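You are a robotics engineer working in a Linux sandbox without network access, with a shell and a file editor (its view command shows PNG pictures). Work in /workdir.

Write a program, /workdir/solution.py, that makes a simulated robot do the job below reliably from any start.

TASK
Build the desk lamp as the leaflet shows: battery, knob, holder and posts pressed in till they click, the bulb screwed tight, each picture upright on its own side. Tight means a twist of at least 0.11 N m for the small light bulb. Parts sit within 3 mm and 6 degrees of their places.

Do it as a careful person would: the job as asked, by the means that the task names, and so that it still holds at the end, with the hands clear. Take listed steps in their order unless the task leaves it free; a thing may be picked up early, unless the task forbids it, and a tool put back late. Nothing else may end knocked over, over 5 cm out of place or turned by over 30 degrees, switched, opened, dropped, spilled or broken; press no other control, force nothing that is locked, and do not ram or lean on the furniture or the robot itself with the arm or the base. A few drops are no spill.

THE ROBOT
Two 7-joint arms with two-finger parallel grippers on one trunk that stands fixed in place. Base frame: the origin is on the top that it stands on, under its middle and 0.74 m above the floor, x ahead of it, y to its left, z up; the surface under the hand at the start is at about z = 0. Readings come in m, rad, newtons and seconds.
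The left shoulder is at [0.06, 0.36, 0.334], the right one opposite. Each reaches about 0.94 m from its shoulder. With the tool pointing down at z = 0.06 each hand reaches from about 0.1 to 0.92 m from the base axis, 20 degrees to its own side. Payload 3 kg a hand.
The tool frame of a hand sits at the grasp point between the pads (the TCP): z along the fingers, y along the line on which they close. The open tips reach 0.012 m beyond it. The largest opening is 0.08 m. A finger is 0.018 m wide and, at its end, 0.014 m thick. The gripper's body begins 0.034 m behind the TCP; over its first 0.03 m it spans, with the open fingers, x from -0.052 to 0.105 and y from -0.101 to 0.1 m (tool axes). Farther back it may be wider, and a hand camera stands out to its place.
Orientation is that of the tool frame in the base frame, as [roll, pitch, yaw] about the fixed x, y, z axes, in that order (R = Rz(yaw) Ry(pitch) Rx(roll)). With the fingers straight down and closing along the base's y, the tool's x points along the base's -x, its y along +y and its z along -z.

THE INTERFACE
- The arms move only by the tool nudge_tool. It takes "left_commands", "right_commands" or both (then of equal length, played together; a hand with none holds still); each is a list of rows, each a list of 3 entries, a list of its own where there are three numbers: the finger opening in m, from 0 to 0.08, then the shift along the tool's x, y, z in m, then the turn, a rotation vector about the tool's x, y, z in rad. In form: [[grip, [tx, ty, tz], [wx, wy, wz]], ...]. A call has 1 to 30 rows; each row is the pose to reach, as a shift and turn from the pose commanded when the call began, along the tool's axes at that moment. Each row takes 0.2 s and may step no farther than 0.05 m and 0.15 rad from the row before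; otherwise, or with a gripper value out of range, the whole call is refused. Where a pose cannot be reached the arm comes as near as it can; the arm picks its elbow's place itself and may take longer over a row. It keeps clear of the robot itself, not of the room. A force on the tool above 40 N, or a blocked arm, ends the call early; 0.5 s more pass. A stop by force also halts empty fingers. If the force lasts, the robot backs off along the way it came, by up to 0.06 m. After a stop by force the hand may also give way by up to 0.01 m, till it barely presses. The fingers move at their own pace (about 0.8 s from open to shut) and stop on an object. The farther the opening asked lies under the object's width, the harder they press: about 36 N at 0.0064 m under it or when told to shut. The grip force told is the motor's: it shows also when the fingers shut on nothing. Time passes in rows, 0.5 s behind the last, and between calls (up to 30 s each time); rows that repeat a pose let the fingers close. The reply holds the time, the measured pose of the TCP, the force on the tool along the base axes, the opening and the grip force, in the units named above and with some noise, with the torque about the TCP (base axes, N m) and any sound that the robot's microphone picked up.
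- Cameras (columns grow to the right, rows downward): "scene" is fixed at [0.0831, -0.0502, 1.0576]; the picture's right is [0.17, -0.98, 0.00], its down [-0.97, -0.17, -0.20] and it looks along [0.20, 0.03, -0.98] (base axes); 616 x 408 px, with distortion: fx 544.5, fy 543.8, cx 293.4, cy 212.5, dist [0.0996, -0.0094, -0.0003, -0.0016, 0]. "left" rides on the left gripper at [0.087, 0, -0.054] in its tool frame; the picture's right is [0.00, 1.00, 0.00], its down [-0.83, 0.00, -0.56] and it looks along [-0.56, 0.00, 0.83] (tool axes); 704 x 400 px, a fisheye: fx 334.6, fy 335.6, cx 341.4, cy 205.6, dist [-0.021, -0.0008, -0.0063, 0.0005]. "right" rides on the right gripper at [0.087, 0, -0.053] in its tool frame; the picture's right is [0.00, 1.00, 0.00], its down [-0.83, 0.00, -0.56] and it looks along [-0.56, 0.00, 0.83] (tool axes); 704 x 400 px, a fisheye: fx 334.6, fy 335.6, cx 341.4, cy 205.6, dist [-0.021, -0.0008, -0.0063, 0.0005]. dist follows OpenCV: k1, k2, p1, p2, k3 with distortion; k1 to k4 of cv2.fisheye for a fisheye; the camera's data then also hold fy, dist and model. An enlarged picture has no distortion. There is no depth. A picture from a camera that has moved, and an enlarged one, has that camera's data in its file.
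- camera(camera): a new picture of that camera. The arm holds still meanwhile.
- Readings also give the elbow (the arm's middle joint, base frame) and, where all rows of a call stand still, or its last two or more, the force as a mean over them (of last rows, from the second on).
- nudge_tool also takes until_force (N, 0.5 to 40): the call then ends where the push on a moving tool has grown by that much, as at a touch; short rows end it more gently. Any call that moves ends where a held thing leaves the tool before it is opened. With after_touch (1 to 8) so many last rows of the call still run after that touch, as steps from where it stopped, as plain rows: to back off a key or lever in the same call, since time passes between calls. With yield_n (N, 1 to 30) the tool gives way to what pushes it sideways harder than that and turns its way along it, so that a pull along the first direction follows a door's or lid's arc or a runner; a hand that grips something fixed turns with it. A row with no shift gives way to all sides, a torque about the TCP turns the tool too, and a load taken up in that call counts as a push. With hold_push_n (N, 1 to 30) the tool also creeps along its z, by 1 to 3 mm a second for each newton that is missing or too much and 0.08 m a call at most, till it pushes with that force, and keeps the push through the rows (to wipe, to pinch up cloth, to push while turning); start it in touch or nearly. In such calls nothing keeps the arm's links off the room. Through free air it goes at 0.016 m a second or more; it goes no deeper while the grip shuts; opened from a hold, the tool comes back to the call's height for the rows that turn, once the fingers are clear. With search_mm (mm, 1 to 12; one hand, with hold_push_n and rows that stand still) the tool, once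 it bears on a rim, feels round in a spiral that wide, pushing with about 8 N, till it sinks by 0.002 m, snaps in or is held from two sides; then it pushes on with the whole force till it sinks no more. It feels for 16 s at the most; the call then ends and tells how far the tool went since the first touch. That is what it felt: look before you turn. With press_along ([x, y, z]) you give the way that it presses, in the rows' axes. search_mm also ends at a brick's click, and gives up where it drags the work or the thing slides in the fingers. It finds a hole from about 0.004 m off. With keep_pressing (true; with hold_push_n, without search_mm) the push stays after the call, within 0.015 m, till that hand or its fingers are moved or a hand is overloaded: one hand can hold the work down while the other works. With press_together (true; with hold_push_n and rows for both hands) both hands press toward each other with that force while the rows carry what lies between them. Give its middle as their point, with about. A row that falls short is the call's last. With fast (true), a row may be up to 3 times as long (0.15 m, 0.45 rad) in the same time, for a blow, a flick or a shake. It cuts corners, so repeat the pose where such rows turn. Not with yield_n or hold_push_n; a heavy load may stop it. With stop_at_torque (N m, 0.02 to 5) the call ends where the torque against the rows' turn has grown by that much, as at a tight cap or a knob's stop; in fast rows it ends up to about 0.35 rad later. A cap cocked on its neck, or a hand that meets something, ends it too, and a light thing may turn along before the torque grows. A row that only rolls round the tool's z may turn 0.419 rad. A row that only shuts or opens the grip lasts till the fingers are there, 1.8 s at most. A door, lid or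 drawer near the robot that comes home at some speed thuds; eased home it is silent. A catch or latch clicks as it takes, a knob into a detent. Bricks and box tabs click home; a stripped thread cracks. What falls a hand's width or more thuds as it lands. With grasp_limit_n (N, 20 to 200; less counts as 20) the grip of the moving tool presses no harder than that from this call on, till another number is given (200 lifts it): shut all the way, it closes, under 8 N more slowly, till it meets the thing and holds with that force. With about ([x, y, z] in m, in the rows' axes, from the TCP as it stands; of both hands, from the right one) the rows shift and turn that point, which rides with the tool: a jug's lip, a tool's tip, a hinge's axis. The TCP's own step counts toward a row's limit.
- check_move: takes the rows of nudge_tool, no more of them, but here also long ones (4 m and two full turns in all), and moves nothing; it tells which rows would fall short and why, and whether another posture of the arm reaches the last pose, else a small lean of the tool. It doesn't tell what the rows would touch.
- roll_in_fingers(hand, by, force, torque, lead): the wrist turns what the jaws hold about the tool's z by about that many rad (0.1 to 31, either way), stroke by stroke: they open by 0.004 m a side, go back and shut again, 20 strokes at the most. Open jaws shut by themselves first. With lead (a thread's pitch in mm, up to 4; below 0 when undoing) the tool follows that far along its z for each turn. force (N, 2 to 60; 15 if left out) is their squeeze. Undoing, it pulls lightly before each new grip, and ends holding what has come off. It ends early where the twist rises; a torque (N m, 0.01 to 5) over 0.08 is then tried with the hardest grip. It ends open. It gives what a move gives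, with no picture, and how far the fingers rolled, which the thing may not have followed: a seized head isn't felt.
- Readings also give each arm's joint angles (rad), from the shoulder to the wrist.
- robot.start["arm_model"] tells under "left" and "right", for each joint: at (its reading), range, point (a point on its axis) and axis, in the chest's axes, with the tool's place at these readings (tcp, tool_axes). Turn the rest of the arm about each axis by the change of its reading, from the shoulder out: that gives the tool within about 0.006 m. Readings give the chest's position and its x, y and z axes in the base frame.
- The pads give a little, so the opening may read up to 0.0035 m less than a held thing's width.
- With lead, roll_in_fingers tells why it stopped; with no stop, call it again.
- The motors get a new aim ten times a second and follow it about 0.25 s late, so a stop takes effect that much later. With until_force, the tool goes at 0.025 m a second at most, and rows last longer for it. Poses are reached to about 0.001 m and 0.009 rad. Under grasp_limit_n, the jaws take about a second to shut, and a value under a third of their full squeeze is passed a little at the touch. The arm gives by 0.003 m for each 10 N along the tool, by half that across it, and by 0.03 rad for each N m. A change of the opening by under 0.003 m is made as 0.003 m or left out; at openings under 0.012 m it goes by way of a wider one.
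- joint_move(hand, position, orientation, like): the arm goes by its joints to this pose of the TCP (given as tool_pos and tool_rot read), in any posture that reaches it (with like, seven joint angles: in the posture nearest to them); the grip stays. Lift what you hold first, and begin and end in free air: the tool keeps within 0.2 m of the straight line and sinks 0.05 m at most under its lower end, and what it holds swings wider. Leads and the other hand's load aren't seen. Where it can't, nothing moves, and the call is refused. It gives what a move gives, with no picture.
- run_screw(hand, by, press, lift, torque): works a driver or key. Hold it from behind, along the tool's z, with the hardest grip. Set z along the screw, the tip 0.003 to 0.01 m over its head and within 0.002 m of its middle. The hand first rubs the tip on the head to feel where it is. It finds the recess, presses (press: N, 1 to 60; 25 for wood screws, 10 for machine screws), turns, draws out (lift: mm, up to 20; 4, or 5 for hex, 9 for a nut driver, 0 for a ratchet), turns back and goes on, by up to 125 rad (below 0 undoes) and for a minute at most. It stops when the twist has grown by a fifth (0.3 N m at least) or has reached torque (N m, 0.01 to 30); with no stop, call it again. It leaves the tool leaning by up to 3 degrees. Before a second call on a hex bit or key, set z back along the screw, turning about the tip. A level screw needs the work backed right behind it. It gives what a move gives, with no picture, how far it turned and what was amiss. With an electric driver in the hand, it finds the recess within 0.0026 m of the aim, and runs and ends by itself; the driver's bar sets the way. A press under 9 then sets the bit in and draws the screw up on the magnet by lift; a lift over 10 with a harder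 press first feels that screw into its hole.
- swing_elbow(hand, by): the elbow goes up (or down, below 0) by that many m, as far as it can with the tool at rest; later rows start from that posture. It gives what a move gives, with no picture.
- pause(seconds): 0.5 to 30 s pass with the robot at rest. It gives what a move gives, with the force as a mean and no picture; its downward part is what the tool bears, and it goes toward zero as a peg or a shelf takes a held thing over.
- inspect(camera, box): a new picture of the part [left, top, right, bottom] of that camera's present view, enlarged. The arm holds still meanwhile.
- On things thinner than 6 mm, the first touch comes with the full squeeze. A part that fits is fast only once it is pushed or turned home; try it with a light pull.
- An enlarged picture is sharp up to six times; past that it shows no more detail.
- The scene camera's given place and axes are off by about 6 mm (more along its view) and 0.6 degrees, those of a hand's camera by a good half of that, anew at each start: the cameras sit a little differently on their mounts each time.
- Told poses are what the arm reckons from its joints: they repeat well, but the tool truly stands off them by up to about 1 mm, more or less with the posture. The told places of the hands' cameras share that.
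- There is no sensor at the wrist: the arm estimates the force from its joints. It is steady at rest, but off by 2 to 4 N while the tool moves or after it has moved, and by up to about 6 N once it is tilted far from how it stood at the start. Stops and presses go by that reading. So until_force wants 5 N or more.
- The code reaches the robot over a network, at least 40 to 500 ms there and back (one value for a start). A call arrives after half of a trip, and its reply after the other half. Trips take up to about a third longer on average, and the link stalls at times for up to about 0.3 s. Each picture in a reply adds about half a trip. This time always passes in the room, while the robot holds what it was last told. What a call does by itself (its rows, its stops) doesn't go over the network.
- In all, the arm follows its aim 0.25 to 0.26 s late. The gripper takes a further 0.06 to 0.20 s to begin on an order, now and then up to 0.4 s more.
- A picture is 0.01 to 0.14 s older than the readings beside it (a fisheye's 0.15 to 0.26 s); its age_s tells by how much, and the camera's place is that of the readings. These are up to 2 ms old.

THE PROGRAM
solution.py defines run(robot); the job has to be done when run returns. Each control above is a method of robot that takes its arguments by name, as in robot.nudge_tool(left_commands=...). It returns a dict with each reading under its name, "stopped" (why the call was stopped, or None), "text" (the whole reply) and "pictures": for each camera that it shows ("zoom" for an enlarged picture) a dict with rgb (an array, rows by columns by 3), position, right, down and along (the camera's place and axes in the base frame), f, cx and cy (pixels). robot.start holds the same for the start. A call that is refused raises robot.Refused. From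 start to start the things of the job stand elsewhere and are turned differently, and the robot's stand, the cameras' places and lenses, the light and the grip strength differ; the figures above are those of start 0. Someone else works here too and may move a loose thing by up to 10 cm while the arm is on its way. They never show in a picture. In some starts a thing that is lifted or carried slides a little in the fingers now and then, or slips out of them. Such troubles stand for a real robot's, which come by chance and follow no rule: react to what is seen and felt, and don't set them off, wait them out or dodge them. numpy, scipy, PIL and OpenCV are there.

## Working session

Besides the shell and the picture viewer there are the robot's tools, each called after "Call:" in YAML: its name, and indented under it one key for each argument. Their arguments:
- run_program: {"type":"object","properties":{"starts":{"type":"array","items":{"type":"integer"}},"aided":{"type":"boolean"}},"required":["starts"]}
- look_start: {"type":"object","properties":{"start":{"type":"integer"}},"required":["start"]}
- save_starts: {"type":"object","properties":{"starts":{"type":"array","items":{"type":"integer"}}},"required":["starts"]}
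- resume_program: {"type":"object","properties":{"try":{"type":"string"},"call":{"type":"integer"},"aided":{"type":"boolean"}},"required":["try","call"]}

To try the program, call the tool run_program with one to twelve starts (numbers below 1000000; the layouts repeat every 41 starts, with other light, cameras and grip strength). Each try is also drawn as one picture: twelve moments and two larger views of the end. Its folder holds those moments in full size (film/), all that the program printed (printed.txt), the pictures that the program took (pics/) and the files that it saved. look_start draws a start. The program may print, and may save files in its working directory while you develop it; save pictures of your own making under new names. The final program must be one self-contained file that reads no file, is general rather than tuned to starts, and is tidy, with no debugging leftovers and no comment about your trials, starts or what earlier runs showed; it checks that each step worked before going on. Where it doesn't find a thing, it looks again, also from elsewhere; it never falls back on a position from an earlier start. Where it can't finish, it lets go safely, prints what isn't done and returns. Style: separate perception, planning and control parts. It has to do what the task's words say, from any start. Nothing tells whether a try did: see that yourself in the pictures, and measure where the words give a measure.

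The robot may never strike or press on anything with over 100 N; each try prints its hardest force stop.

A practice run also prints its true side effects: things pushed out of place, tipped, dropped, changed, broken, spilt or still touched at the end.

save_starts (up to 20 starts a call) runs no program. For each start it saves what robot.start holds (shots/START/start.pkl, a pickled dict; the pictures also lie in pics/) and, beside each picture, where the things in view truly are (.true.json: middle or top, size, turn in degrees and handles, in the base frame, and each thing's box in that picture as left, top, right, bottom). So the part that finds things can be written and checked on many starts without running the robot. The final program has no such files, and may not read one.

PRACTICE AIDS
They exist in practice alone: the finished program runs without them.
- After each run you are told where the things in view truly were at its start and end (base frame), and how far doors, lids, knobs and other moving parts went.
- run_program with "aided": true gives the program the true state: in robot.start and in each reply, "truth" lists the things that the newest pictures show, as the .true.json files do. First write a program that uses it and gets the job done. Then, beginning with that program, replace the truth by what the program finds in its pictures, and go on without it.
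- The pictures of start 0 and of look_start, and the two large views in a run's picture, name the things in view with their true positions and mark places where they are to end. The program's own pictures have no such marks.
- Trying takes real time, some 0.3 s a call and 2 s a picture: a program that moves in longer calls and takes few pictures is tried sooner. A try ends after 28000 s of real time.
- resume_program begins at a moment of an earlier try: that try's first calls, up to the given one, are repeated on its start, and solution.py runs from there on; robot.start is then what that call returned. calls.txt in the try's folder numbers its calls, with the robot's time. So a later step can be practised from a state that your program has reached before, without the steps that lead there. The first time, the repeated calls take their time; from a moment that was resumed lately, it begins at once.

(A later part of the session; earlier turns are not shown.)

```bash
cd /workdir/dev; cat p6_moves.py
```

```text
# ======================================================================================
# Planning: the parts, how each may be held, and the way from where it lies to its seat
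# ======================================================================================

@dataclass
class Grasp:
    """The tool's pose in a part's frame, the part's width between the pads, and the cost of a poor hold."""
    pose: np.ndarray
    width: float
    handicap: float = 0.0

    @property
    def opening(self):
        return min(self.width + 0.011, 0.08)

    @property
    def gape(self):
        """The opening at which the fingers leave the camera a clear view of the part."""
        return max(self.opening, 0.06)


@dataclass
class Part:
    """`seats` are equally right poses on the base; the part first meets its place `entry` above them.

    It may be let go `short` over its seat, to be pressed home with a fingertip. Once in the mouth,
    it is drawn back along its x by `draw`, so that what juts out ahead clears the rim."""
    name: str
    shape: Shape
    seats: list
    grasps: list
    entry: float
    fit: str = "loose"
    short: float = 0.0
    draw: float = 0.0


def pinches(height, width, turns, pitches, rolls=(0,), yaw=0, back=0, handicap=0.0):
    """Grasps at a height on a part's axis: turned about it in steps, pitched, rolled and drawn back (mm, degrees)."""
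    return [Grasp(shift(z=height * MM) @ turn(z=math.radians(yaw + 360 * k / turns)) @ FINGERS_DOWN
                  @ turn(y=math.radians(pitch)) @ turn(z=math.radians(roll)) @ shift(z=-back * MM), width * MM, handicap)
            for k in range(turns) for pitch in pitches for roll in rolls]


def by_top_end(width, turns):
    """Grasps on the upper end of a post or a panel: deep ones, and shallow ones for where the palm has no room."""
    return pinches(92, width, turns, (0, 15, -15)) + pinches(100, width, turns, (0, 15, -15), handicap=1.5)


def seats(x, y, z, turns, yaw=0.0):
    return [flat_pose(x * MM, y * MM, yaw + 2 * math.pi * k / turns, z * MM) for k in range(turns)]


def panel(name, x, y):
    by_edges = [grasp for height in (50, 30, 70) for grasp in pinches(height, 71, 2, (90, -90), yaw=90, back=9)]
    return Part(name, PANELS[name], seats(x, LAMP_AXIS_Y + y, DECK, 2, math.pi / 2 if x else 0.0),
                by_top_end(3, 2) + by_edges, 110 * MM, "slide")


SIDEWAYS, UPSIDE_DOWN = (60, 75, 90, 105, 120, -60, -75, -90, -105, -120), (180, 160, -160)
POST_NAMES = [f"post {k + 1}" for k in range(4)]
STEPS = [
    Part("battery", BATTERY, seats(CLIP_X, CONTROLS_Y, DECK, 1),
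         pinches(14, 26.5, 2, (0, 10, -10, 20, -20, 30)) + pinches(17.5, 48.5, 2, (0, 12, -12, 25), yaw=90)
         + pinches(22, 26.5, 2, (0,), handicap=4.0) + pinches(7, 48.5, 2, UPSIDE_DOWN + SIDEWAYS, yaw=90, back=4),
         10 * MM, "click", 3 * MM, 2.4 * MM),
    Part("knob", KNOB, seats(SHAFT_X, CONTROLS_Y, 24.5, 12),
         pinches(14, 23.6, 12, (0, 25, -20)) + pinches(3, 23.6, 12, UPSIDE_DOWN + SIDEWAYS), 11 * MM, "click", 8 * MM),
    Part("holder", HOLDER, seats(0, LAMP_AXIS_Y, DECK, 4),
         pinches(23, 28, 24, (0,)) + pinches(0, 28, 24, UPSIDE_DOWN + SIDEWAYS) + pinches(13, 28, 24, SIDEWAYS)
         + pinches(7.5, 37, 24, (90,), (90, -90)), 11 * MM, "click", 8 * MM),
    Part("bulb", BULB, seats(0, LAMP_AXIS_Y, DECK + 10.7, 12),
         pinches(46, 35, 12, (0,)) + pinches(7, 13.4, 24, SIDEWAYS) + pinches(43.5, 35, 24, SIDEWAYS, (0, 20, -20)),
         15 * MM, "screw"),
    *[Part(name, POST, seats(x, y, DECK, 4),
           by_top_end(16, 4) + [grasp for height in (55, 30, 70) for grasp in pinches(height, 16, 4, SIDEWAYS)], 11 * MM, "click", 8 * MM)
      for name, (x, y) in zip(POST_NAMES, POST_HOLES)],
    panel("tree", 0, 40), panel("rocket", -40, 0), panel("star", 40, 0), panel("heart", 0, -40),
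    Part("roof", ROOF, seats(0, LAMP_AXIS_Y, DECK + 110, 4), pinches(19.5, 18, 12, (0,)) + pinches(22.5, 18, 12, (25, -20)), 9 * MM)]


@dataclass
class Reach:
    """A way for a hand to bring a grasp to a part's pose, or to `short` over it.

    The arm goes by its joints to `posture`, where the tool stands at `before`, and then straight on."""
    hand: str
    grasp: Grasp
    pose: np.ndarray
    before: np.ndarray
    short: float = 0.0
    posture: np.ndarray = None
    cost: float = math.inf

    @property
    def tool(self):
        return shift(z=self.short) @ self.pose @ self.grasp.pose


@dataclass
class Choice:
    """A reach to pick a part up, with the cost of the whole way to its seat and the changes of grasp on that way."""
    reach: Reach = None
    cost: float = math.inf
    changes: float = math.inf


def cheapest(options):
    return min(options, key=lambda option: option.cost, default=None)


def camera_pose(target, distance, azimuth, slant):
    """A camera that faces the target along the azimuth, slanted from straight down."""
    return shift(*target) @ turn(z=azimuth) @ turn(y=-slant) @ shift(z=distance) @ FINGERS_DOWN @ turn(z=math.pi / 2)


class Tactics:
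    """Chooses grasps, seats, places to hand a part over or to lay it down, and places to look from.

    `tried` lists reaches that have failed; `leeway` tells how far things may yet be pushed aside."""

    STAND_OFF, HOVER, STROKE = 0.06, 0.035, 1.9
    LENS = np.array([0.087, 0.0, -0.054])

    def __init__(self, planner):
        self.planner, self.world = planner, planner.world
        self.parked = {hand: planner.body(hand, planner.homes[hand], hand_spheres(0.08))[0] for hand in HANDS}
        self.tried, self.leeway = [], {"base": math.inf, "stand": 0.04, "rack": 0.04}

    def dislike(self, hand, tool):
        """The cost of reaching over to the other arm's side, and of doing again what has failed before."""
        across = -np.sign(self.planner.chains[hand].shoulder[1]) * tool[1, 3]
        repeats = sum(failed.hand == hand and np.abs(failed.tool - tool).max() < 0.05 for failed in self.tried)
        return 10 * max(0.0, across - 0.08) + 1.5 * repeats

    def feasible(self, reaches, skip=(), alone=True):
        """Those of the reaches that are free, with their postures and costs filled in."""
        out = []
        for reach in reaches:
            reach.cost = math.inf
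        for hand, width in sorted({(reach.hand, reach.grasp.width) for reach in reaches}):
            group = [reach for reach in reaches if (reach.hand, reach.grasp.width) == (hand, width)]
            balls = np.vstack([hand_spheres(group[0].grasp.opening), finger_spheres(width)])
            paths = np.array([np.linspace(reach.before, reach.tool, 5) for reach in group])
            room = self.planner.hand_room(paths.reshape(-1, 4, 4), balls, skip).reshape(-1, 5).min(1)
            free = np.flatnonzero(room > 0.5 * MM)
            postures, costs = self.planner.postures(hand, paths[free, ::2], self.parked[OTHER[hand]] if alone else None)
            for k, posture, cost in zip(free, postures, costs):
                group[k].posture = posture[0]
                group[k].cost = cost + 1.5 * max(0.0, 1 - room[k] / 0.012) + self.dislike(hand, group[k].tool)
            out += [reach for reach in group if math.isfinite(reach.cost)]
        return sorted(out, key=lambda reach: reach.cost)

    def hidden_share(self, eye, thing):
        """How much of a thing is hidden from the eye by others."""
        points = (thing.corners + thing.middle) / 2
        return np.any([other.hides(eye, points) for other in self.world.others() if other.pose is not thing.pose], axis=0).mean()

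    def lift_needed(self, tool, grasp, ground=0.0):
        """By how much the open fingers at a tool pose have to be raised to clear the ground."""
        tips = box(0.018, grasp.opening + 0.028, (0, 0.012))
        return max(0.0, ground + 1.5 * MM - apply(tool, tips)[:, 2].min())

    def picks(self, part, pose):
        """The ways to take hold of a part that rests at a pose, the fingers drawn back where the ground is near."""
        reaches, lowest = [], apply(pose, part.shape.points)[:, 2].min()
        for grasp in part.grasps:
            tool = pose @ grasp.pose
            if tool[2, 2] > -0.8 or abs(tool[2, 1]) > 0.45:
                continue
            back = self.lift_needed(tool, grasp, lowest + MM if lowest > 0.01 else 0.0) / -tool[2, 2]
            if back < min(0.008, 0.0105 - apply(inv(grasp.pose), part.shape.points)[:, 2].min()):
                grasp = replace(grasp, pose=grasp.pose @ shift(z=-back))
                reaches += [Reach(hand, grasp, pose, pose @ grasp.pose @ shift(z=-self.STAND_OFF)) for hand in HANDS]
        reaches = self.feasible(reaches, [part.name])
        for reach in reaches:
            reach.cost += 2.5 * lean_of(reach.tool @ FINGERS_DOWN) + reach.grasp.handicap
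            reach.cost += 2 * self.hidden_share(apply(reach.before, self.LENS), Thing(part.shape, pose))
        return sorted(reaches, key=lambda reach: reach.cost)

    def seatings(self, part, hand, grasps):
        """The ways in which a hand could seat the part by one of the grasps, or set it in to be pressed home."""
        upright = [grasp for grasp in grasps if lean_of(grasp.pose @ FINGERS_DOWN) < 0.6]
        poses = [self.world.things["base"].pose @ seat for seat in part.seats]
        reaches = self.feasible([Reach(hand, grasp, pose, shift(z=part.entry + self.HOVER) @ pose @ grasp.pose, short)
                                 for grasp in upright for pose in poses for short in {0.0, part.short}], [part.name])
        for reach in reaches:
            reach.cost += (4 if part.fit == "screw" else 1) * lean_of(reach.tool @ FINGERS_DOWN) + 3 * (reach.short > 0)
        return sorted(reaches, key=lambda reach: reach.cost)

    def backdrop(self, reach, end):
        """The tool pose nearest to a reach's start at which the camera sees a point of the load against bare table."""
        eye = apply(reach.before, self.LENS)
        rays = apply(reach.before, end + box(0.04, 0.008, 0)) - eye
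        behind = np.linspace(eye + rays, eye + rays * eye[2] / -rays[:, 2:], 12).reshape(-1, 3)
        steps = np.arange(-0.18, 0.19, 0.03)
        shifts = np.array([shift(x, y) for x in steps for y in steps])
        bare = room_to_boxes(carry(shifts, np.c_[behind, np.full(len(behind), 0.012)]), self.world.boxes()) > 0
        raised = reach.before @ inv(reach.grasp.pose)
        options = self.feasible([Reach(reach.hand, reach.grasp, by @ raised, reach.before) for by in shifts[bare]])
        best = min(options, key=lambda option: option.cost + 30 * gap(option.tool, reach.before)[0], default=None)
        return best.tool if best else reach.before

    def stroke(self, hand, joints, axis, opening):
        """The best free arc through which a hand can turn about its own axis.

        Returns the angle at which it begins, counted from the tool pose `axis`, its length,
        and whether the hand has to rise over something to get there."""
        middle, step = self.planner.chains[hand].roll_to(joints, 0.0), 0.05
        angles = np.arange(np.clip(middle - 1.6, -3.0, 0), np.clip(middle + 1.4, 0.01, 3.0), step)
        room = self.planner.hand_room(axis @ np.array([turn(z=a) for a in angles]), hand_spheres(opening), ["bulb"])
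        free = room >= min(0.004, room[np.argmin(np.abs(angles))])
        arcs = [(angles[a], angles[b - 1]) for a, b in np.flatnonzero(np.diff(np.r_[False, free, False])).reshape(-1, 2)]
        first, last = max(arcs, key=lambda arc: min(arc[1] - arc[0], self.STROKE) + 0.5 * (arc[0] - step < 0 < arc[1] + step))
        length = float(np.clip(last - first, 0.1, self.STROKE))
        return max(first, min(middle - length / 2, last - length)), length, not first - step < 0 < last + step

    def clearance(self, one, other):
        """The least room between two hands on one part, as each of them comes to its grasp, shuts, opens and leaves."""
        shut, swept = [], []
        for grasp in (one, other):
            path = np.array([grasp.pose @ shift(z=-back) for back in np.linspace(0, self.STAND_OFF, 6)])
            shut.append(carry(path[:1], hand_spheres(grasp.width))[0])
            swept.append(np.vstack([*carry(path, finger_spheres(grasp.opening)), *carry(path[-1:], finger_spheres(grasp.gape))]))
        return min(room_between(shut[0], np.vstack([shut[1], swept[1]])), room_between(shut[1], swept[0]))

    def partners(self, held, grasps):
        """Those grasps that the other hand can come to while the part is held by `held`, with the room at its palm."""
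        giver = carry(held.pose[None], hand_spheres(held.opening))[0]
        rooms = [(grasp, room_between(carry(grasp.pose[None], PALM_SPHERES), giver)[0]) for grasp in grasps]
        return [(grasp, room) for grasp, room in rooms if room > 0.005 and self.clearance(held, grasp) > 3 * MM]

    def final_grasps(self, part):
        """For each hand, the part's grasps by which it could seat it."""
        return {hand: list({id(r.grasp): r.grasp for r in self.seatings(part, hand, part.grasps)}.values()) for hand in HANDS}

    def pick(self, part, pose, finals):
        """The best way to pick a part up, going by what it takes from there to its seat."""
        best = Choice()
        for reach in self.picks(part, pose) if any(finals.values()) else []:
            if best.cost < reach.cost:
                break
            if seating := cheapest(self.seatings(part, reach.hand, [reach.grasp])):
                choice = Choice(reach, reach.cost + seating.cost, 0)
            elif partners := self.partners(reach.grasp, finals[OTHER[reach.hand]]):
                choice = Choice(reach, reach.cost + 4 - 30 * min(max(room for _, room in partners), 0.025), 1)
            else:
                choice = Choice(reach, reach.cost + 8, 2) if self.world.carriers.get(part.name) is None else best
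            best = cheapest([best, choice])
        return best

    def meeting(self, part, giver, held, finals):
        """Where two hands can pass a part: the giver's reach and the taker's, or None."""
        taker = OTHER[giver]
        places = [shift(x, y, z) @ turn(z=yaw) @ turn(y=tilt) for z in (0.17, 0.23, 0.3) for x in (0.3, 0.38, 0.46)
                  for y in (-0.06, 0.06) for yaw in (0, 0.5, -0.5) for tilt in (0, -0.4)]
        partners = self.partners(held, finals[taker])
        for grasp, _ in sorted(partners, key=lambda p: -min(p[1], 0.025) - 0.02 * abs(p[0].pose[:3, 1] @ held.pose[:3, 1]))[:3]:
            along = {giver: held.pose[:3, 2], taker: grasp.pose[:3, 2]}
            across = unit(along["right"] - along["left"])
            ahead = unit(np.cross(across, 1e-3 * held.pose[:3, 0] - along["right"] - along["left"]))
            frame = shift(*grasp.pose[:3, 3])
            frame[:3, :3] = np.c_[ahead, across, np.cross(ahead, across)]
            pairs = [[Reach(hand, g, place @ inv(frame), place @ inv(frame) @ g.pose @ shift(z=-self.STAND_OFF))
                      for hand, g in ((giver, held), (taker, grasp))] for place in places]
            self.feasible([reach for pair in pairs for reach in pair], [part.name], alone=False)
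            for give, take in sorted(pairs, key=lambda pair: pair[0].cost + pair[1].cost + 5 * pair[1].tool[2, 3]):
                if math.isfinite(give.cost + take.cost) and self._apart(give, take):
                    return give, take
        return None

    def _apart(self, *reaches):
        """Whether two arms keep their links off each other at the ends of their reaches."""
        bodies, links = [], []
        for reach in reaches:
            chain = self.planner.chains[reach.hand]
            q = chain.solve(reach.tool[None], reach.posture)[0]
            bodies.append(self.planner.body(reach.hand, q, PALM_SPHERES))
            links.append(chain.spheres_at(q))
        return min(room_between(links[0], bodies[1])[0], room_between(links[1], bodies[0])[0]) > 0.03

    def laying(self, part, hand, held, poses):
        """The ways to lay the held part down at one of the poses, or to let it go just over it."""
        over = shift(z=self.HOVER + 0.7 * part.shape.radius)
        reaches = [Reach(hand, held, pose, over @ pose @ held.pose, self.lift_needed(pose @ held.pose, held)) for pose in poses]
        return self.feasible([reach for reach in reaches if reach.short < 0.008], [part.name])

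    def free_spots(self, part):
        """Places on the table with room for the part, the best first."""
        spots = np.array([(x, y, 0.012, 0.0) for x in np.arange(0.16, 0.58, 0.03) for y in np.arange(-0.3, 0.36, 0.03)])
        room = room_to_boxes(spots[:, None], self.world.boxes([part.name]), 0.2) - part.shape.radius
        merit = np.minimum(room, 0.06) - 0.1 * np.linalg.norm(spots[:, :2] - (0.36, 0.0), axis=1)
        return [spots[k, :2] for k in np.argsort(-merit) if room[k] > 0.008]

    def resting_place(self, part, hand, held, finals):
        """A free place on the table from which the held part can be taken further, or None."""
        spins = np.array([turn(z=k * math.pi / 12) for k in range(24)])
        rests = (np.array(TUMBLES[part.shape])[:, None] @ spins).reshape(-1, 4, 4)
        rests = rests[np.abs((rests[:, 2, :3] @ part.shape.points.T).min(1) + rests[:, 2, 3]) < 0.3 * MM]
        steepest = rests[np.argmin((rests @ held.pose)[:, 2, 2])]
        rests = [turn(z=k * math.pi / 4) @ steepest for k in range(8) if (steepest @ held.pose)[2, 2] < -0.75]
        for spot in self.free_spots(part)[:12]:
            poses = [shift(*(spot - apply(rest, part.shape.middle)[:2])) @ rest for rest in rests]
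            for reach in self.laying(part, hand, held, poses):
                if self.pick(part, reach.pose, finals).changes < 2:
                    return reach
        return None

    def last_resort(self, part, hand, held):
        """A free place on the table for the held part just as it hangs in the fingers, from which it falls least; or None."""
        hung = [turn(z=k * math.pi / 4) @ FINGERS_DOWN @ turn(y=pitch) @ inv(held.pose) for k in range(8) for pitch in (0, 0.5, -0.5)]
        hung = [shift(*-apply(pose, part.shape.middle)[:2], -apply(pose, part.shape.points)[:, 2].min()) @ pose for pose in hung]
        for spot in self.free_spots(part)[:12]:
            if reaches := self.laying(part, hand, held, [shift(*spot) @ pose for pose in hung]):
                return min(reaches, key=lambda reach: reach.cost + 100 * apply(reach.pose, part.shape.middle)[2])
        return None

    def pushing(self, name, side, distance):
        """How open fingers can push a thing along from one of its sides: the reach to the push's start and the shift, or None."""
        thing, group = self.world.things[name], [name, *self.world.riders(name)]
        facing, (depth, breadth) = turn(z=side * math.pi / 2), np.roll(thing.shape.high[:2], side)
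        way, span = (thing.pose @ facing)[:3, 0], min(0.7 * breadth, 0.07)
        sweep = np.array([shift(*way * distance * share) for share in np.linspace(0, 1.1, 6)])
        room = room_to_boxes(carry(sweep, thing_spheres(thing)), self.world.boxes(group))
        if room.min() < min(0.002, room[0] - 0.002):
            return None
        places = [shift(-depth - 0.018 - 0.01 * lean, along, 0.018) @ turn(y=-lean) for lean in (0, 0.3)
                  for along in np.unique(np.linspace(-1, 1, 5) * min(breadth - span / 2 - 0.02, 0.035))]
        grasps = [Grasp(facing @ place @ turn(z=flip) @ FINGERS_DOWN, span) for place in places for flip in (0, math.pi)]
        starts = self.feasible([Reach(hand, grasp, thing.pose, shift(z=0.06) @ thing.pose @ grasp.pose)
                                for hand in HANDS for grasp in grasps])
        ends = [Reach(start.hand, start.grasp, shift(*way * (distance + 0.009)) @ thing.pose, start.tool) for start in starts]
        if not self.feasible(ends, group):
            return None
        return min(zip(starts, ends), key=lambda pair: pair[0].cost + pair[1].cost)[0], way * distance

    def shove(self, part):
        """The best push that makes room to pick and fit the part: what to push, the reach and the shift; or None."""
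        world, options = self.world, []
        for name, side, distance in itertools.product(self.leeway, range(4), (0.02, 0.035, 0.05, 0.075, 0.1)):
            if distance < self.leeway[name] and (push := self.pushing(name, side, distance)):
                before = world.things[name].pose
                world.move(name, shift(*push[1]) @ before)
                gain = self.pick(part, world.things[part.name].pose, self.final_grasps(part))
                options.append((gain.cost + 0.3 * push[0].cost + 10 * distance, name, *push))
                world.move(name, before)
        cost, *best = min(options, key=lambda option: option[0], default=(math.inf,))
        return best if math.isfinite(cost) else None

    def vantages(self, hand, cameras, mount, balls, other=None):
        """Those camera poses that the hand can take up, as (cost, camera pose, posture)."""
        tools, other = np.array(cameras) @ inv(mount), self.parked[OTHER[hand]] if other is None else other
        free = np.flatnonzero((self.planner.hand_room(tools, balls) > 0.03) & (room_between(carry(tools, balls), other) > 0.05))
        postures, costs = self.planner.postures(hand, tools[free, None], other)
        return [(cost, cameras[k], q[0]) for k, q, cost in zip(free, postures, costs) if math.isfinite(cost)]
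```

```bash
cd /workdir/dev; cat p7_control.py p8_scout.py
```

```text
# ======================================================================================
# Control: moving the arms and taking pictures
# ======================================================================================

class Setback(Exception):
    """A step didn't work; it may be tried again."""


class Lost(Setback):
    """The named thing isn't where it was believed to be."""

    def __init__(self, name, how="isn't where it was"):
        super().__init__(f"the {name} {how}")
        self.name = name


class NotFound(Setback):
    """A search from all sides has come to nothing."""


class OutOfReach(Setback):
    """An arm couldn't follow its rows."""


class Link:
    """The connection to the robot, with its latest readings and the number of clicks heard so far."""

    def __init__(self, robot):
        self.robot, self.reading = robot, robot.start
        self.at_rest, self.clicks = True, 0

    def act(self, control, **arguments):
        try:
            reply = getattr(self.robot, control)(**arguments)
        except self.robot.Refused as refusal:
            raise Setback(f"{control} was refused: {refusal}") from refusal
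        self.reading = {**self.reading, **reply}
        self.at_rest = control in ("pause", "inspect")
        self.clicks += any(sound in str(reply.get("heard")) for sound in ("snap", "click"))
        return reply

    def rest(self):
        if not self.at_rest:
            self.act("pause", seconds=0.5)


class Arm:
    """One arm. `aim` is the tool pose from which the robot counts its rows.

    `part` is what it holds, and `load` that part's shape and pose in the tool frame."""

    WIDE, EMPTY, NO_LIMIT = 0.08, 1.0 * MM, 200

    def __init__(self, link, hand, chain):
        self.link, self.hand, self.chain = link, hand, chain
        self.aim, self.grip = self.pose, self.WIDE
        self.part, self.load, self.held_width = None, None, 0.0

    def read(self, name):
        return self.link.reading[f"{self.hand}_{name}"]

    @property
    def pose(self):
        pose = shift(*self.read("tool_pos"))
        pose[:3, :3] = Rotation.from_euler("xyz", self.read("tool_rot")).as_matrix()
        return pose

    @property
    def joints(self):
        return np.array(self.read("joint angles"))

    @property
    def width(self):
        return self.read("grip_width")

    @property
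    def held(self):
        """The load in the room's frame."""
        return Thing(self.load.shape, self.pose @ self.load.pose)

    @property
    def grasp(self):
        return Grasp(inv(self.load.pose), self.width)

    @property
    def bulk(self):
        balls = hand_spheres(self.width)
        return balls if self.load is None else np.vstack([balls, thing_spheres(self.load)])

    @property
    def fingers(self):
        return [Thing(FINGER, self.pose @ turn(z=side) @ shift(y=self.width / 2)) for side in (0, math.pi)]

    def hold(self, part, pose):
        self.part, self.load, self.held_width = part, Thing(part.shape, pose), self.width

    def forget_load(self):
        self.part = self.load = None

    def check_load(self):
        """Makes sure that what was held is still between the fingers."""
        if self.part and self.width < max(self.held_width - 0.003, self.EMPTY):
            self.link.act("pause", seconds=1.0)
            self.held_width, name = self.width, self.part.name
            if self.width < self.EMPTY:
                self.forget_load()
                raise Lost(name, "slipped out of the fingers")

    def _moved(self, reply, goal, options=()):
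        fell_short = "out of reach" in reply["text"]
        self.aim = self.pose if reply["stopped"] or fell_short or "hold_push_n" in options else goal
        self.check_load()
        if fell_short:
            raise OutOfReach(f"the {self.hand} arm fell short")
        if reply["stopped"] and not options:
            raise Setback(reply["stopped"])

    def play(self, poses, **options):
        """Runs the tool through the poses, one row each; tells whether it stopped short, as one of the options asks."""
        for first in range(0, len(poses), 30):
            batch = poses[first:first + 30]
            steps = [step_of(inv(self.aim) @ pose) for pose in batch]
            rows = [[self.grip, step[:3].tolist(), step[3:].tolist()] for step in steps]
            reply = self.link.act("nudge_tool", **{f"{self.hand}_commands": rows}, **options)
            self._moved(reply, batch[-1], options)
            if reply["stopped"]:
                return True
        return False

    def glide(self, goal, step=0.025, **options):
        """Takes the tool straight to a pose, by `step` a row."""
        move = step_of(inv(self.aim) @ goal)
        count = max(1, math.ceil(np.linalg.norm(move[:3]) / step), math.ceil(np.linalg.norm(move[3:]) / 0.1))
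        return self.play([self.aim @ step_pose(move * k / count) for k in range(1, count + 1)], **options)

    def rise(self, height, step=0.025):
        self.glide(shift(z=height) @ self.aim, step)

    def steer(self, goal, step=0.025, **options):
        """Glides from where the tool is measured to be, which takes out what it lags behind its aim."""
        self.link.rest()
        self.aim = self.pose
        return self.glide(goal, step, **options)

    def home_in(self, goal, tip):
        """Comes down onto a pose from just over it, again and again, till a point that rides with the tool stands true."""
        self.steer(shift(z=0.006) @ goal)
        for _ in range(4):
            self.play([shift(z=height) @ goal for height in (0.006, 0.006, 0.006, 0.003, 0.0)])
            self.link.rest()
            miss = (apply(self.pose, tip) - apply(goal, tip)) * (1, 1, 0)
            if np.linalg.norm(miss) < 0.35 * MM:
                return
            self.aim = shift(*0.7 * miss) @ self.aim

    def relax(self):
        """Takes off whatever push the tool is left with."""
        self.link.rest()
        self.glide(self.pose)

        self.grip = float(np.clip(opening, 0, self.WIDE))
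        self.play([self.aim])

    def let_go(self, opening, away):
        self.forget_load()
        self.set_grip(opening)
        self.glide(away)

    def roll(self, angle, twist, lead):
        """Turns what stands between the open fingers along a thread; returns how far, and whether the twist rose."""
        reply = self.link.act("roll_in_fingers", hand=self.hand, by=angle, torque=twist, lead=lead / MM)
        self.aim, self.grip = self.pose, self.width
        if reply["stopped"] and "twist" not in reply["stopped"]:
            raise Setback(reply["stopped"])
        return reply["fingers rolled"], bool(reply["stopped"])

    def wring(self, angle, squeeze, push):
        """Turns what stands between the open fingers while bearing down on it; returns the twist that was left."""
        opening, self.grip = self.grip, 0.0
        self.play([self.aim], grasp_limit_n=squeeze)
        self.play([self.aim @ turn(z=angle * share) for share in (0, 0, 0, 0, 0, 0.25, 0.5, 0.75, 1)], hold_push_n=push)
        loaded, self.grip = self.read("torque")[2], opening
        self.play([self.aim], grasp_limit_n=self.NO_LIMIT)
        return loaded - self.read("torque")[2]

    def swing(self, stops):
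        """Goes by the joints through the postures, in legs short enough to stay on the planned way."""
        for stop in stops:
            start = self.joints
            legs = math.ceil(joint_span(start, stop) / 0.85)
            for q in np.linspace(start, stop, legs + 1)[1:]:
                goal = self.chain.tool_at(q)[0]
                reply = self.link.act("joint_move", hand=self.hand, position=goal[:3, 3].tolist(), like=q.tolist(),
                                      orientation=Rotation.from_matrix(goal[:3, :3]).as_euler("xyz").tolist())
                self._moved(reply, goal)


class Eye:
    """A hand's camera. `mount` is its pose in the tool frame, put right by calibration."""

    def __init__(self, link, arm):
        self.link, self.arm = link, arm
        self.lens = link.robot.start["pictures"][arm.hand]
        told = shift(*self.lens["position"])
        told[:3, :3] = Rotation.from_matrix(np.c_[self.lens["right"], self.lens["down"], self.lens["along"]]).as_matrix()
        self.mount, self.balance = inv(arm.pose) @ told, None

    def box_round(self, points, margin):
        """The part of the fisheye picture that shows the points (camera frame), with a margin in px."""
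        lens, across = self.lens, np.linalg.norm(points[:, :2], axis=1, keepdims=True)
        angle = np.arctan2(across, points[:, 2:])
        bent = angle * (1 + sum(k * angle ** (2 * n + 2) for n, k in enumerate(lens["dist"])))
        pixels = points[:, :2] / np.maximum(across, 1e-9) * bent * (lens["f"], lens["fy"]) + (lens["cx"], lens["cy"])
        size = np.array(lens["rgb"].shape[1::-1])
        low = np.clip(pixels.min(0) - margin, size * (0.15, 0), size * (0.85, 1) - 60)
        high = np.clip(pixels.max(0) + margin, low + 60, size * (0.85, 1))
        return [int(v) for v in (*low, *high)]

    def snap(self, points, other):
        """A view of the given points of the room, or a wide one; the other arm's hand may be in the way."""
        self.link.rest()
        pose = self.arm.pose @ self.mount
        seen = box(1.4, 1.4, (1, 1)) if points is None else apply(inv(pose), points)
        picture = self.link.act("inspect", camera=self.arm.hand, box=self.box_round(seen, 12))["pictures"]["zoom"]
        view = View(picture, pose, self.balance, [*self.arm.fingers, *other.fingers, Thing(PALM, other.pose)])
        self.balance = view.balance
        return view


class Crew:
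    """Both arms with their cameras, and what they know of the room."""

    BUMP = 10.0

    def __init__(self, robot):
        self.link = Link(robot)
        chains = {hand: Chain(robot.start, hand) for hand in HANDS}
        self.arms = {hand: Arm(self.link, hand, chains[hand]) for hand in HANDS}
        self.eyes = {hand: Eye(self.link, self.arms[hand]) for hand in HANDS}
        self.world = World([chain.shoulder for chain in chains.values()])
        self.planner = Planner(self.world, chains)
        self.tactics = Tactics(self.planner)

    def body(self, hand):
        return self.planner.body(hand, self.arms[hand].joints, self.arms[hand].bulk)[0]

    def travel(self, hand, posture, alone=True):
        """Takes an arm to a posture along a free route; with `alone`, the other arm is parked first."""
        arm, other = self.arms[hand], self.arms[OTHER[hand]]
        if alone:
            self.park(other.hand)
        if np.abs(arm.joints - posture).max() < 0.04:
            return
        route = self.planner.route(hand, arm.joints, posture, arm.bulk, self.body(other.hand))
        if route is None:
            raise Setback(f"the {hand} arm finds no free way")
        if route.rise:
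            arm.rise(route.rise, 0.03)
        arm.swing(route.stops)
        if route.fall and arm.glide(shift(z=-route.fall) @ arm.aim, until_force=self.BUMP):
            arm.rise(0.04)
            raise Setback(f"the {hand} hand met something on its way down")

    def return_to(self, hand, tool, posture):
        """Takes the tool to a pose in free air: straight if it is near, else by way of a posture near that pose."""
        distance, angle = gap(self.arms[hand].pose, tool)
        if distance > 0.06 or angle > 0.1:
            self.travel(hand, posture)
        self.arms[hand].steer(tool)

    def park(self, hand):
        self.travel(hand, self.planner.homes[hand], alone=False)

    def look(self, hand, points=None):
        view = self.eyes[hand].snap(points, self.arms[OTHER[hand]])
        for arm in self.arms.values():
            arm.check_load()
        return view

    def vantages(self, hand, cameras, alone=True):
        other = None if alone else self.body(OTHER[hand])
        return self.tactics.vantages(hand, cameras, self.eyes[hand].mount, self.arms[hand].bulk, other)


# ======================================================================================
# Control: looking round, and keeping track of things
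# ======================================================================================

UNSURVEYED = Shape(Solid(box((100, 800), 1100, (0, 270))),
                   bulk=[box((100, 560), 1100, (0, 135)), box((560, 800), 1100, (0, 270))])
LOOSE = {"base": BASE, "stand": FULL_STAND, "rack": FULL_RACK, "roof": ROOF,
         "battery": BATTERY, "knob": KNOB, "holder": HOLDER, "bulb": BULB}
# Hand, the place that it looks at, and the azimuth and slant of its view.
SURVEYS = [
    [("right", (0.33, -0.25), 0.0, 0.0), ("right", (0.43, -0.05), 0.0, 0.2),
     ("left", (0.43, 0.1), 0.0, 0.2), ("left", (0.33, 0.33), 0.0, 0.0)],
    [("left", (0.2, 0.1), -1.6, 0.3), ("right", (0.2, -0.1), 1.6, 0.3),
     ("right", (0.42, -0.3), -1.2, 0.4), ("left", (0.42, 0.3), 1.2, 0.4)]]


class Scout:
    """Takes the cameras to where they are needed and puts what they show into the world."""

    def __init__(self, crew):
        self.crew, self.world = crew, crew.world

    def wide_views(self, survey):
        """Views of the table from high up; a hand that holds something leaves its share to the other."""
        views = []
        for hand, (x, y), azimuth, slant in survey:
            hand = OTHER[hand] if self.crew.arms[hand].part else hand
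            cameras = [camera_pose((x, y, 0), distance, azimuth + more, slant)
                       for distance in (0.55, 0.5) for more in (0, 0.4, -0.4)]
            for _, _, posture in self.crew.vantages(hand, cameras)[:1]:
                self.crew.travel(hand, posture)
                views.append(self.crew.look(hand))
        return views

    def search_table(self, shapes, needed):
        """Looks for the named shapes, from more sides if a needed one is missing; returns those found and the views."""
        views, found = [], {}
        for survey in SURVEYS:
            views += self.wide_views(survey)
            found |= find_things(views, {n: s for n, s in shapes.items() if n not in found}, list(found.values()))
            if not (missing := [name for name in needed if name not in found]):
                return found, views
        raise NotFound(f"not found: {', '.join(missing)}")

    def survey(self):
        """Calibrates the cameras on the lamp's base, then finds everything on the table."""
        self.world.put("unsurveyed", Thing(UNSURVEYED, np.eye(4)))
        for arm in self.crew.arms.values():
            arm.glide(shift(-0.05, 0, max(0.42 - arm.pose[2, 3], 0)) @ arm.aim, 0.045)
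        base = self.search_table({"base": BASE}, ["base"])[0]["base"]
        for hand in HANDS:
            base = self.calibrate(hand, base)
        found, views = self.search_table(LOOSE, LOOSE)
        for name, thing in found.items():
            self.world.put(name, Thing(thing.shape.kind, thing.pose))
        for name, place in zip(POST_NAMES, STAND_PLACES):
            self.world.put(name, Thing(POST, found["stand"].pose @ shift(*np.array(place) * MM)), "stand")
        self.world.right_wall = (right_edge(views) or self.world.right_wall) + 0.005
        if leaflet := find_leaflet(views):
            self.world.put("leaflet", leaflet)
        self.read_rack()
        self.world.take("unsurveyed")

    def resurvey(self, part, berths):
        """Looks over the table again, for what has gone astray and for whatever else has been moved.

        `berths` are the places that the part at hand may have fallen into, as poses in their carriers' frames."""
        world = self.world
        if part.name in world.astray:
            world.take(part.name)
        shapes = {name: shape if name == "rack" else world.whole(name).shape
                  for name, shape in LOOSE.items() if name in world.things and not world.carriers[name]}
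        found, views = self.search_table(shapes, world.astray & shapes.keys())
        for name, thing in found.items():
            before = world.things[name]
            end_for_end = name == "rack" and thing.pose[:3, 0] @ before.pose[:3, 0] < 0
            pose = thing.pose @ turn(z=math.pi * end_for_end)
            if name in world.astray or np.linalg.norm(apply(pose, before.shape.corners) - before.corners, axis=1).min() > 0.008:
                world.move(name, pose)
        if part.name in world.astray and not self.in_berth(part, berths):
            self.track_down(part, views)
        world.astray.clear()

    def in_berth(self, part, berths):
        """Looks whether a lost part stands in one of its berths."""
        for carrier, local in reversed(berths.items()):
            thing = Thing(part.shape, self.world.things[carrier].pose @ local)
            for view in self.close_views(thing, (0.55, 0.55)):
                pose, match = in_seat(view, thing, self.world.others(), LODGED)
                if match > 0.35 and np.linalg.norm((pose - thing.pose)[:2, 3]) < 0.008:
                    wedged = gap(pose, thing.pose)[1] > 0.15
                    self.world.put(part.name, *((Thing(part.shape, pose), None) if wedged else (thing, carrier)))
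                    return True
        return False

    def track_down(self, part, views):
        """Follows up what wide views show of a lost part with close ones, and makes out how it lies."""
        known, best = self.world.others(), Find(0.0, None)
        for survey in ([], SURVEYS[1]):
            for lead in leads(self.wide_views(survey) or views, part.shape, known)[:3]:
                if close := list(self.close_views(lead, (0.05, 0.55, 0.55))):
                    best = max(best, study(close, lead, known), key=lambda find: find.score)
                if best.score > 0.6:
                    break
            if best.score > 0.45:
                return self.world.put(part.name, best.thing)
        raise NotFound(f"the {part.name} isn't to be found")

    def close_views(self, thing, slants, taken=()):
        """Yields a view of a thing at each slant, from sides that differ from each other and from the cameras `taken`."""
        for slant in slants:
            cameras = [camera_pose(thing.middle, 0.2 + thing.shape.radius + farther, azimuth, slant + more)
                       for azimuth in np.arange(-3, 3.2, 0.4) for farther, more in ((0, 0), (0.06, -0.2))]
            options = [(cost + 3 * self.crew.tactics.hidden_share(camera[:3, 3], thing) + 5 * camera[2, 3]
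                        - 2 * min([0.8] + [np.linalg.norm(camera[:3, 2] - other[:3, 2]) for other in taken]), hand, posture)
                       for hand in HANDS for cost, camera, posture in self.crew.vantages(hand, cameras)]
            for _, hand, posture in sorted(options, key=lambda option: option[0])[:1]:
                self.crew.travel(hand, posture)
                view = self.crew.look(hand, grown(thing, 0.025))
                taken = [*taken, view.pose]
                yield view

    def calibrate(self, hand, base):
        """Views the base from several sides and corrects the camera's mount by it; returns the base as measured."""
        cameras = [camera_pose(base.middle, distance, azimuth, slant) for azimuth in np.arange(-3, 3.2, 0.4)
                   for distance, slant in ((0.3, 0.05), (0.3, 0.35), (0.33, 0.6))]
        vantages, views = self.crew.vantages(hand, cameras), []
        for count in (4, 3, 3):
            chosen = []
            for _ in range(min(count, len(vantages))):
                taken = [view.pose for view in views] + [camera for _, camera, _ in chosen]
                novelty = [min([gap(camera, c)[1] + 5 * gap(camera, c)[0] for c in taken], default=0) - 1.5 * cost
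                           for cost, camera, _ in vantages]
                chosen.append(vantages.pop(int(np.argmax(novelty))))
            for _, _, posture in sorted(chosen, key=lambda vantage: vantage[2][6]):
                self.crew.travel(hand, posture)
                views.append(self.crew.look(hand, base.corners))
            if result := calibrate(views, base):
                self.crew.eyes[hand].mount = self.crew.eyes[hand].mount @ result[0]
                return Thing(BASE, result[1])
        raise Setback(f"the {hand} camera can't be calibrated")

    def read_rack(self):
        """Looks at the panels' faces to tell which is which."""
        rack, views = self.world.things["rack"], []
        cameras = [camera_pose(rack.middle, 0.42, yaw_of(rack.pose) + side + more, slant)
                   for side in (-math.pi / 2, math.pi / 2) for more in (0, 0.35, -0.35) for slant in (0.5, 0.75)]
        options = [(cost + camera[2, 3] * 5, hand, posture) for hand in HANDS
                   for cost, camera, posture in self.crew.vantages(hand, cameras)]
        for _, hand, posture in sorted(options, key=lambda option: option[0])[:4]:
            self.crew.travel(hand, posture)
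            views.append(self.crew.look(hand, rack.corners))
            rack = Thing(RACK, refine(views, rack, rack.pose, NEARLY, 0.005)[0])
            if panels := panels_in(rack, views):
                self.world.put("rack", rack)
                for name, thing in panels.items():
                    self.world.put(name, thing, "rack")
                return
        raise Setback("the panels can't be told apart")

    def locate(self, hand, name):
        """Measures, from where the hand is, a thing that should be near its known pose."""
        world, arm = self.world, self.crew.arms[hand]
        name = "rack" if world.carriers[name] == "rack" else name
        if name in ("base", "rack"):
            world.move(name, flat_pose(*world.things[name].pose[:2, 3], yaw_of(world.things[name].pose)))
        with_it = POST_NAMES if name == "base" and set(POST_NAMES) <= set(world.riders(name)) else []
        thing = joined(*[world.things[each] for each in (name, *with_it)])
        blockers = world.others(name, *with_it) + ([arm.held] if arm.part else [])
        pose, match = settle(self.crew.look(hand, thing.corners), thing, NEARLY, 0.004, blockers)
        if match < 0.55 and thing.shape in STANCES and not world.carriers[name] and name != "rack":
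            view = self.crew.look(hand, thing.middle + box(*[0.1 + thing.shape.radius] * 2, 0.02))
            find = spot(view, thing.shape, thing.middle, 0.06, blockers)
            if find.score > 0.5:
                closer = settle(self.crew.look(hand, find.thing.corners), find.thing, NEARLY, 0.003, blockers)
                pose, match = closer if closer[1] > match else (pose, match)
        if match < 0.3:
            raise Lost(name)
        world.move(name, pose)

    def gauge(self, hand):
        """Measures how the hand's load sits in its fingers; if it can't be made out, looks whether it has swung far round."""
        arm = self.crew.arms[hand]
        view = self.crew.look(hand, grown(arm.held, 0.004 + 0.2 * arm.load.shape.radius))
        pose, match = in_fingers(view, arm.held, arm.pose)
        if match < 0.45:
            swung = [Thing(arm.load.shape, arm.pose @ turn(y=0.4 * k) @ arm.load.pose) for k in (-3, -2, -1, 1, 2, 3)]
            view = self.crew.look(hand, np.vstack([thing.corners for thing in swung]))
            other = max((in_fingers(view, thing, arm.pose) for thing in swung), key=lambda fit: fit[1])
            pose, match = other if other[1] > max(match + 0.15, 0.45) else (pose, match)
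        if match > 0.3:
            arm.load.pose = inv(arm.pose) @ pose

    def gauge_across(self, hand):
        """Measures a hand's load with the other hand's camera, which can see it from the pads' side."""
        arm, other = self.crew.arms[hand], OTHER[hand]
        cameras = [camera_pose(arm.held.middle, 0.28, yaw_of(arm.pose) + side + more, slant)
                   for side in (-math.pi / 2, math.pi / 2) for more in (0, 0.5, -0.5, 1, -1) for slant in (0.8, 1.1)]
        for _, _, posture in sorted(self.crew.vantages(other, cameras, alone=False), key=lambda vantage: vantage[0])[:1]:
            self.crew.travel(other, posture, alone=False)
            pose, match = in_fingers(self.crew.look(other, grown(arm.held, 0.03)), arm.held, arm.pose, IN_OTHER_HAND)
            self.crew.park(other)
            if match > 0.4:
                thing = Thing(arm.load.shape, pose)
                pose, _ = refine([self.crew.look(hand, grown(thing, 0.01))], thing, arm.pose, IN_HAND, 0.002)
                arm.load.pose = inv(arm.pose) @ pose

    def confirm(self, hand, name):
        """Makes sure that a part that was let go is in its seat; returns by how much its highest corner stands proud."""
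        thing, others = self.world.things[name], self.world.others(name)
        first = self.crew.look(hand, grown(thing, 0.012))
        for view in itertools.chain([first], self.close_views(thing, (0.5, 0.5), [first.pose])):
            pose, match = in_seat(view, thing, others)
            off = inv(thing.pose) @ pose
            if match > 0.35 and np.linalg.norm(off[:2, 3]) < 0.0025 and gap(thing.pose, pose)[1] < 0.1:
                return off[2, 3] + max(0.0, lean_of(off) - 0.02) * np.linalg.norm(thing.shape.high[:2])
        self.world.take(name)
        raise Lost(name, "doesn't stand at its seat")
```

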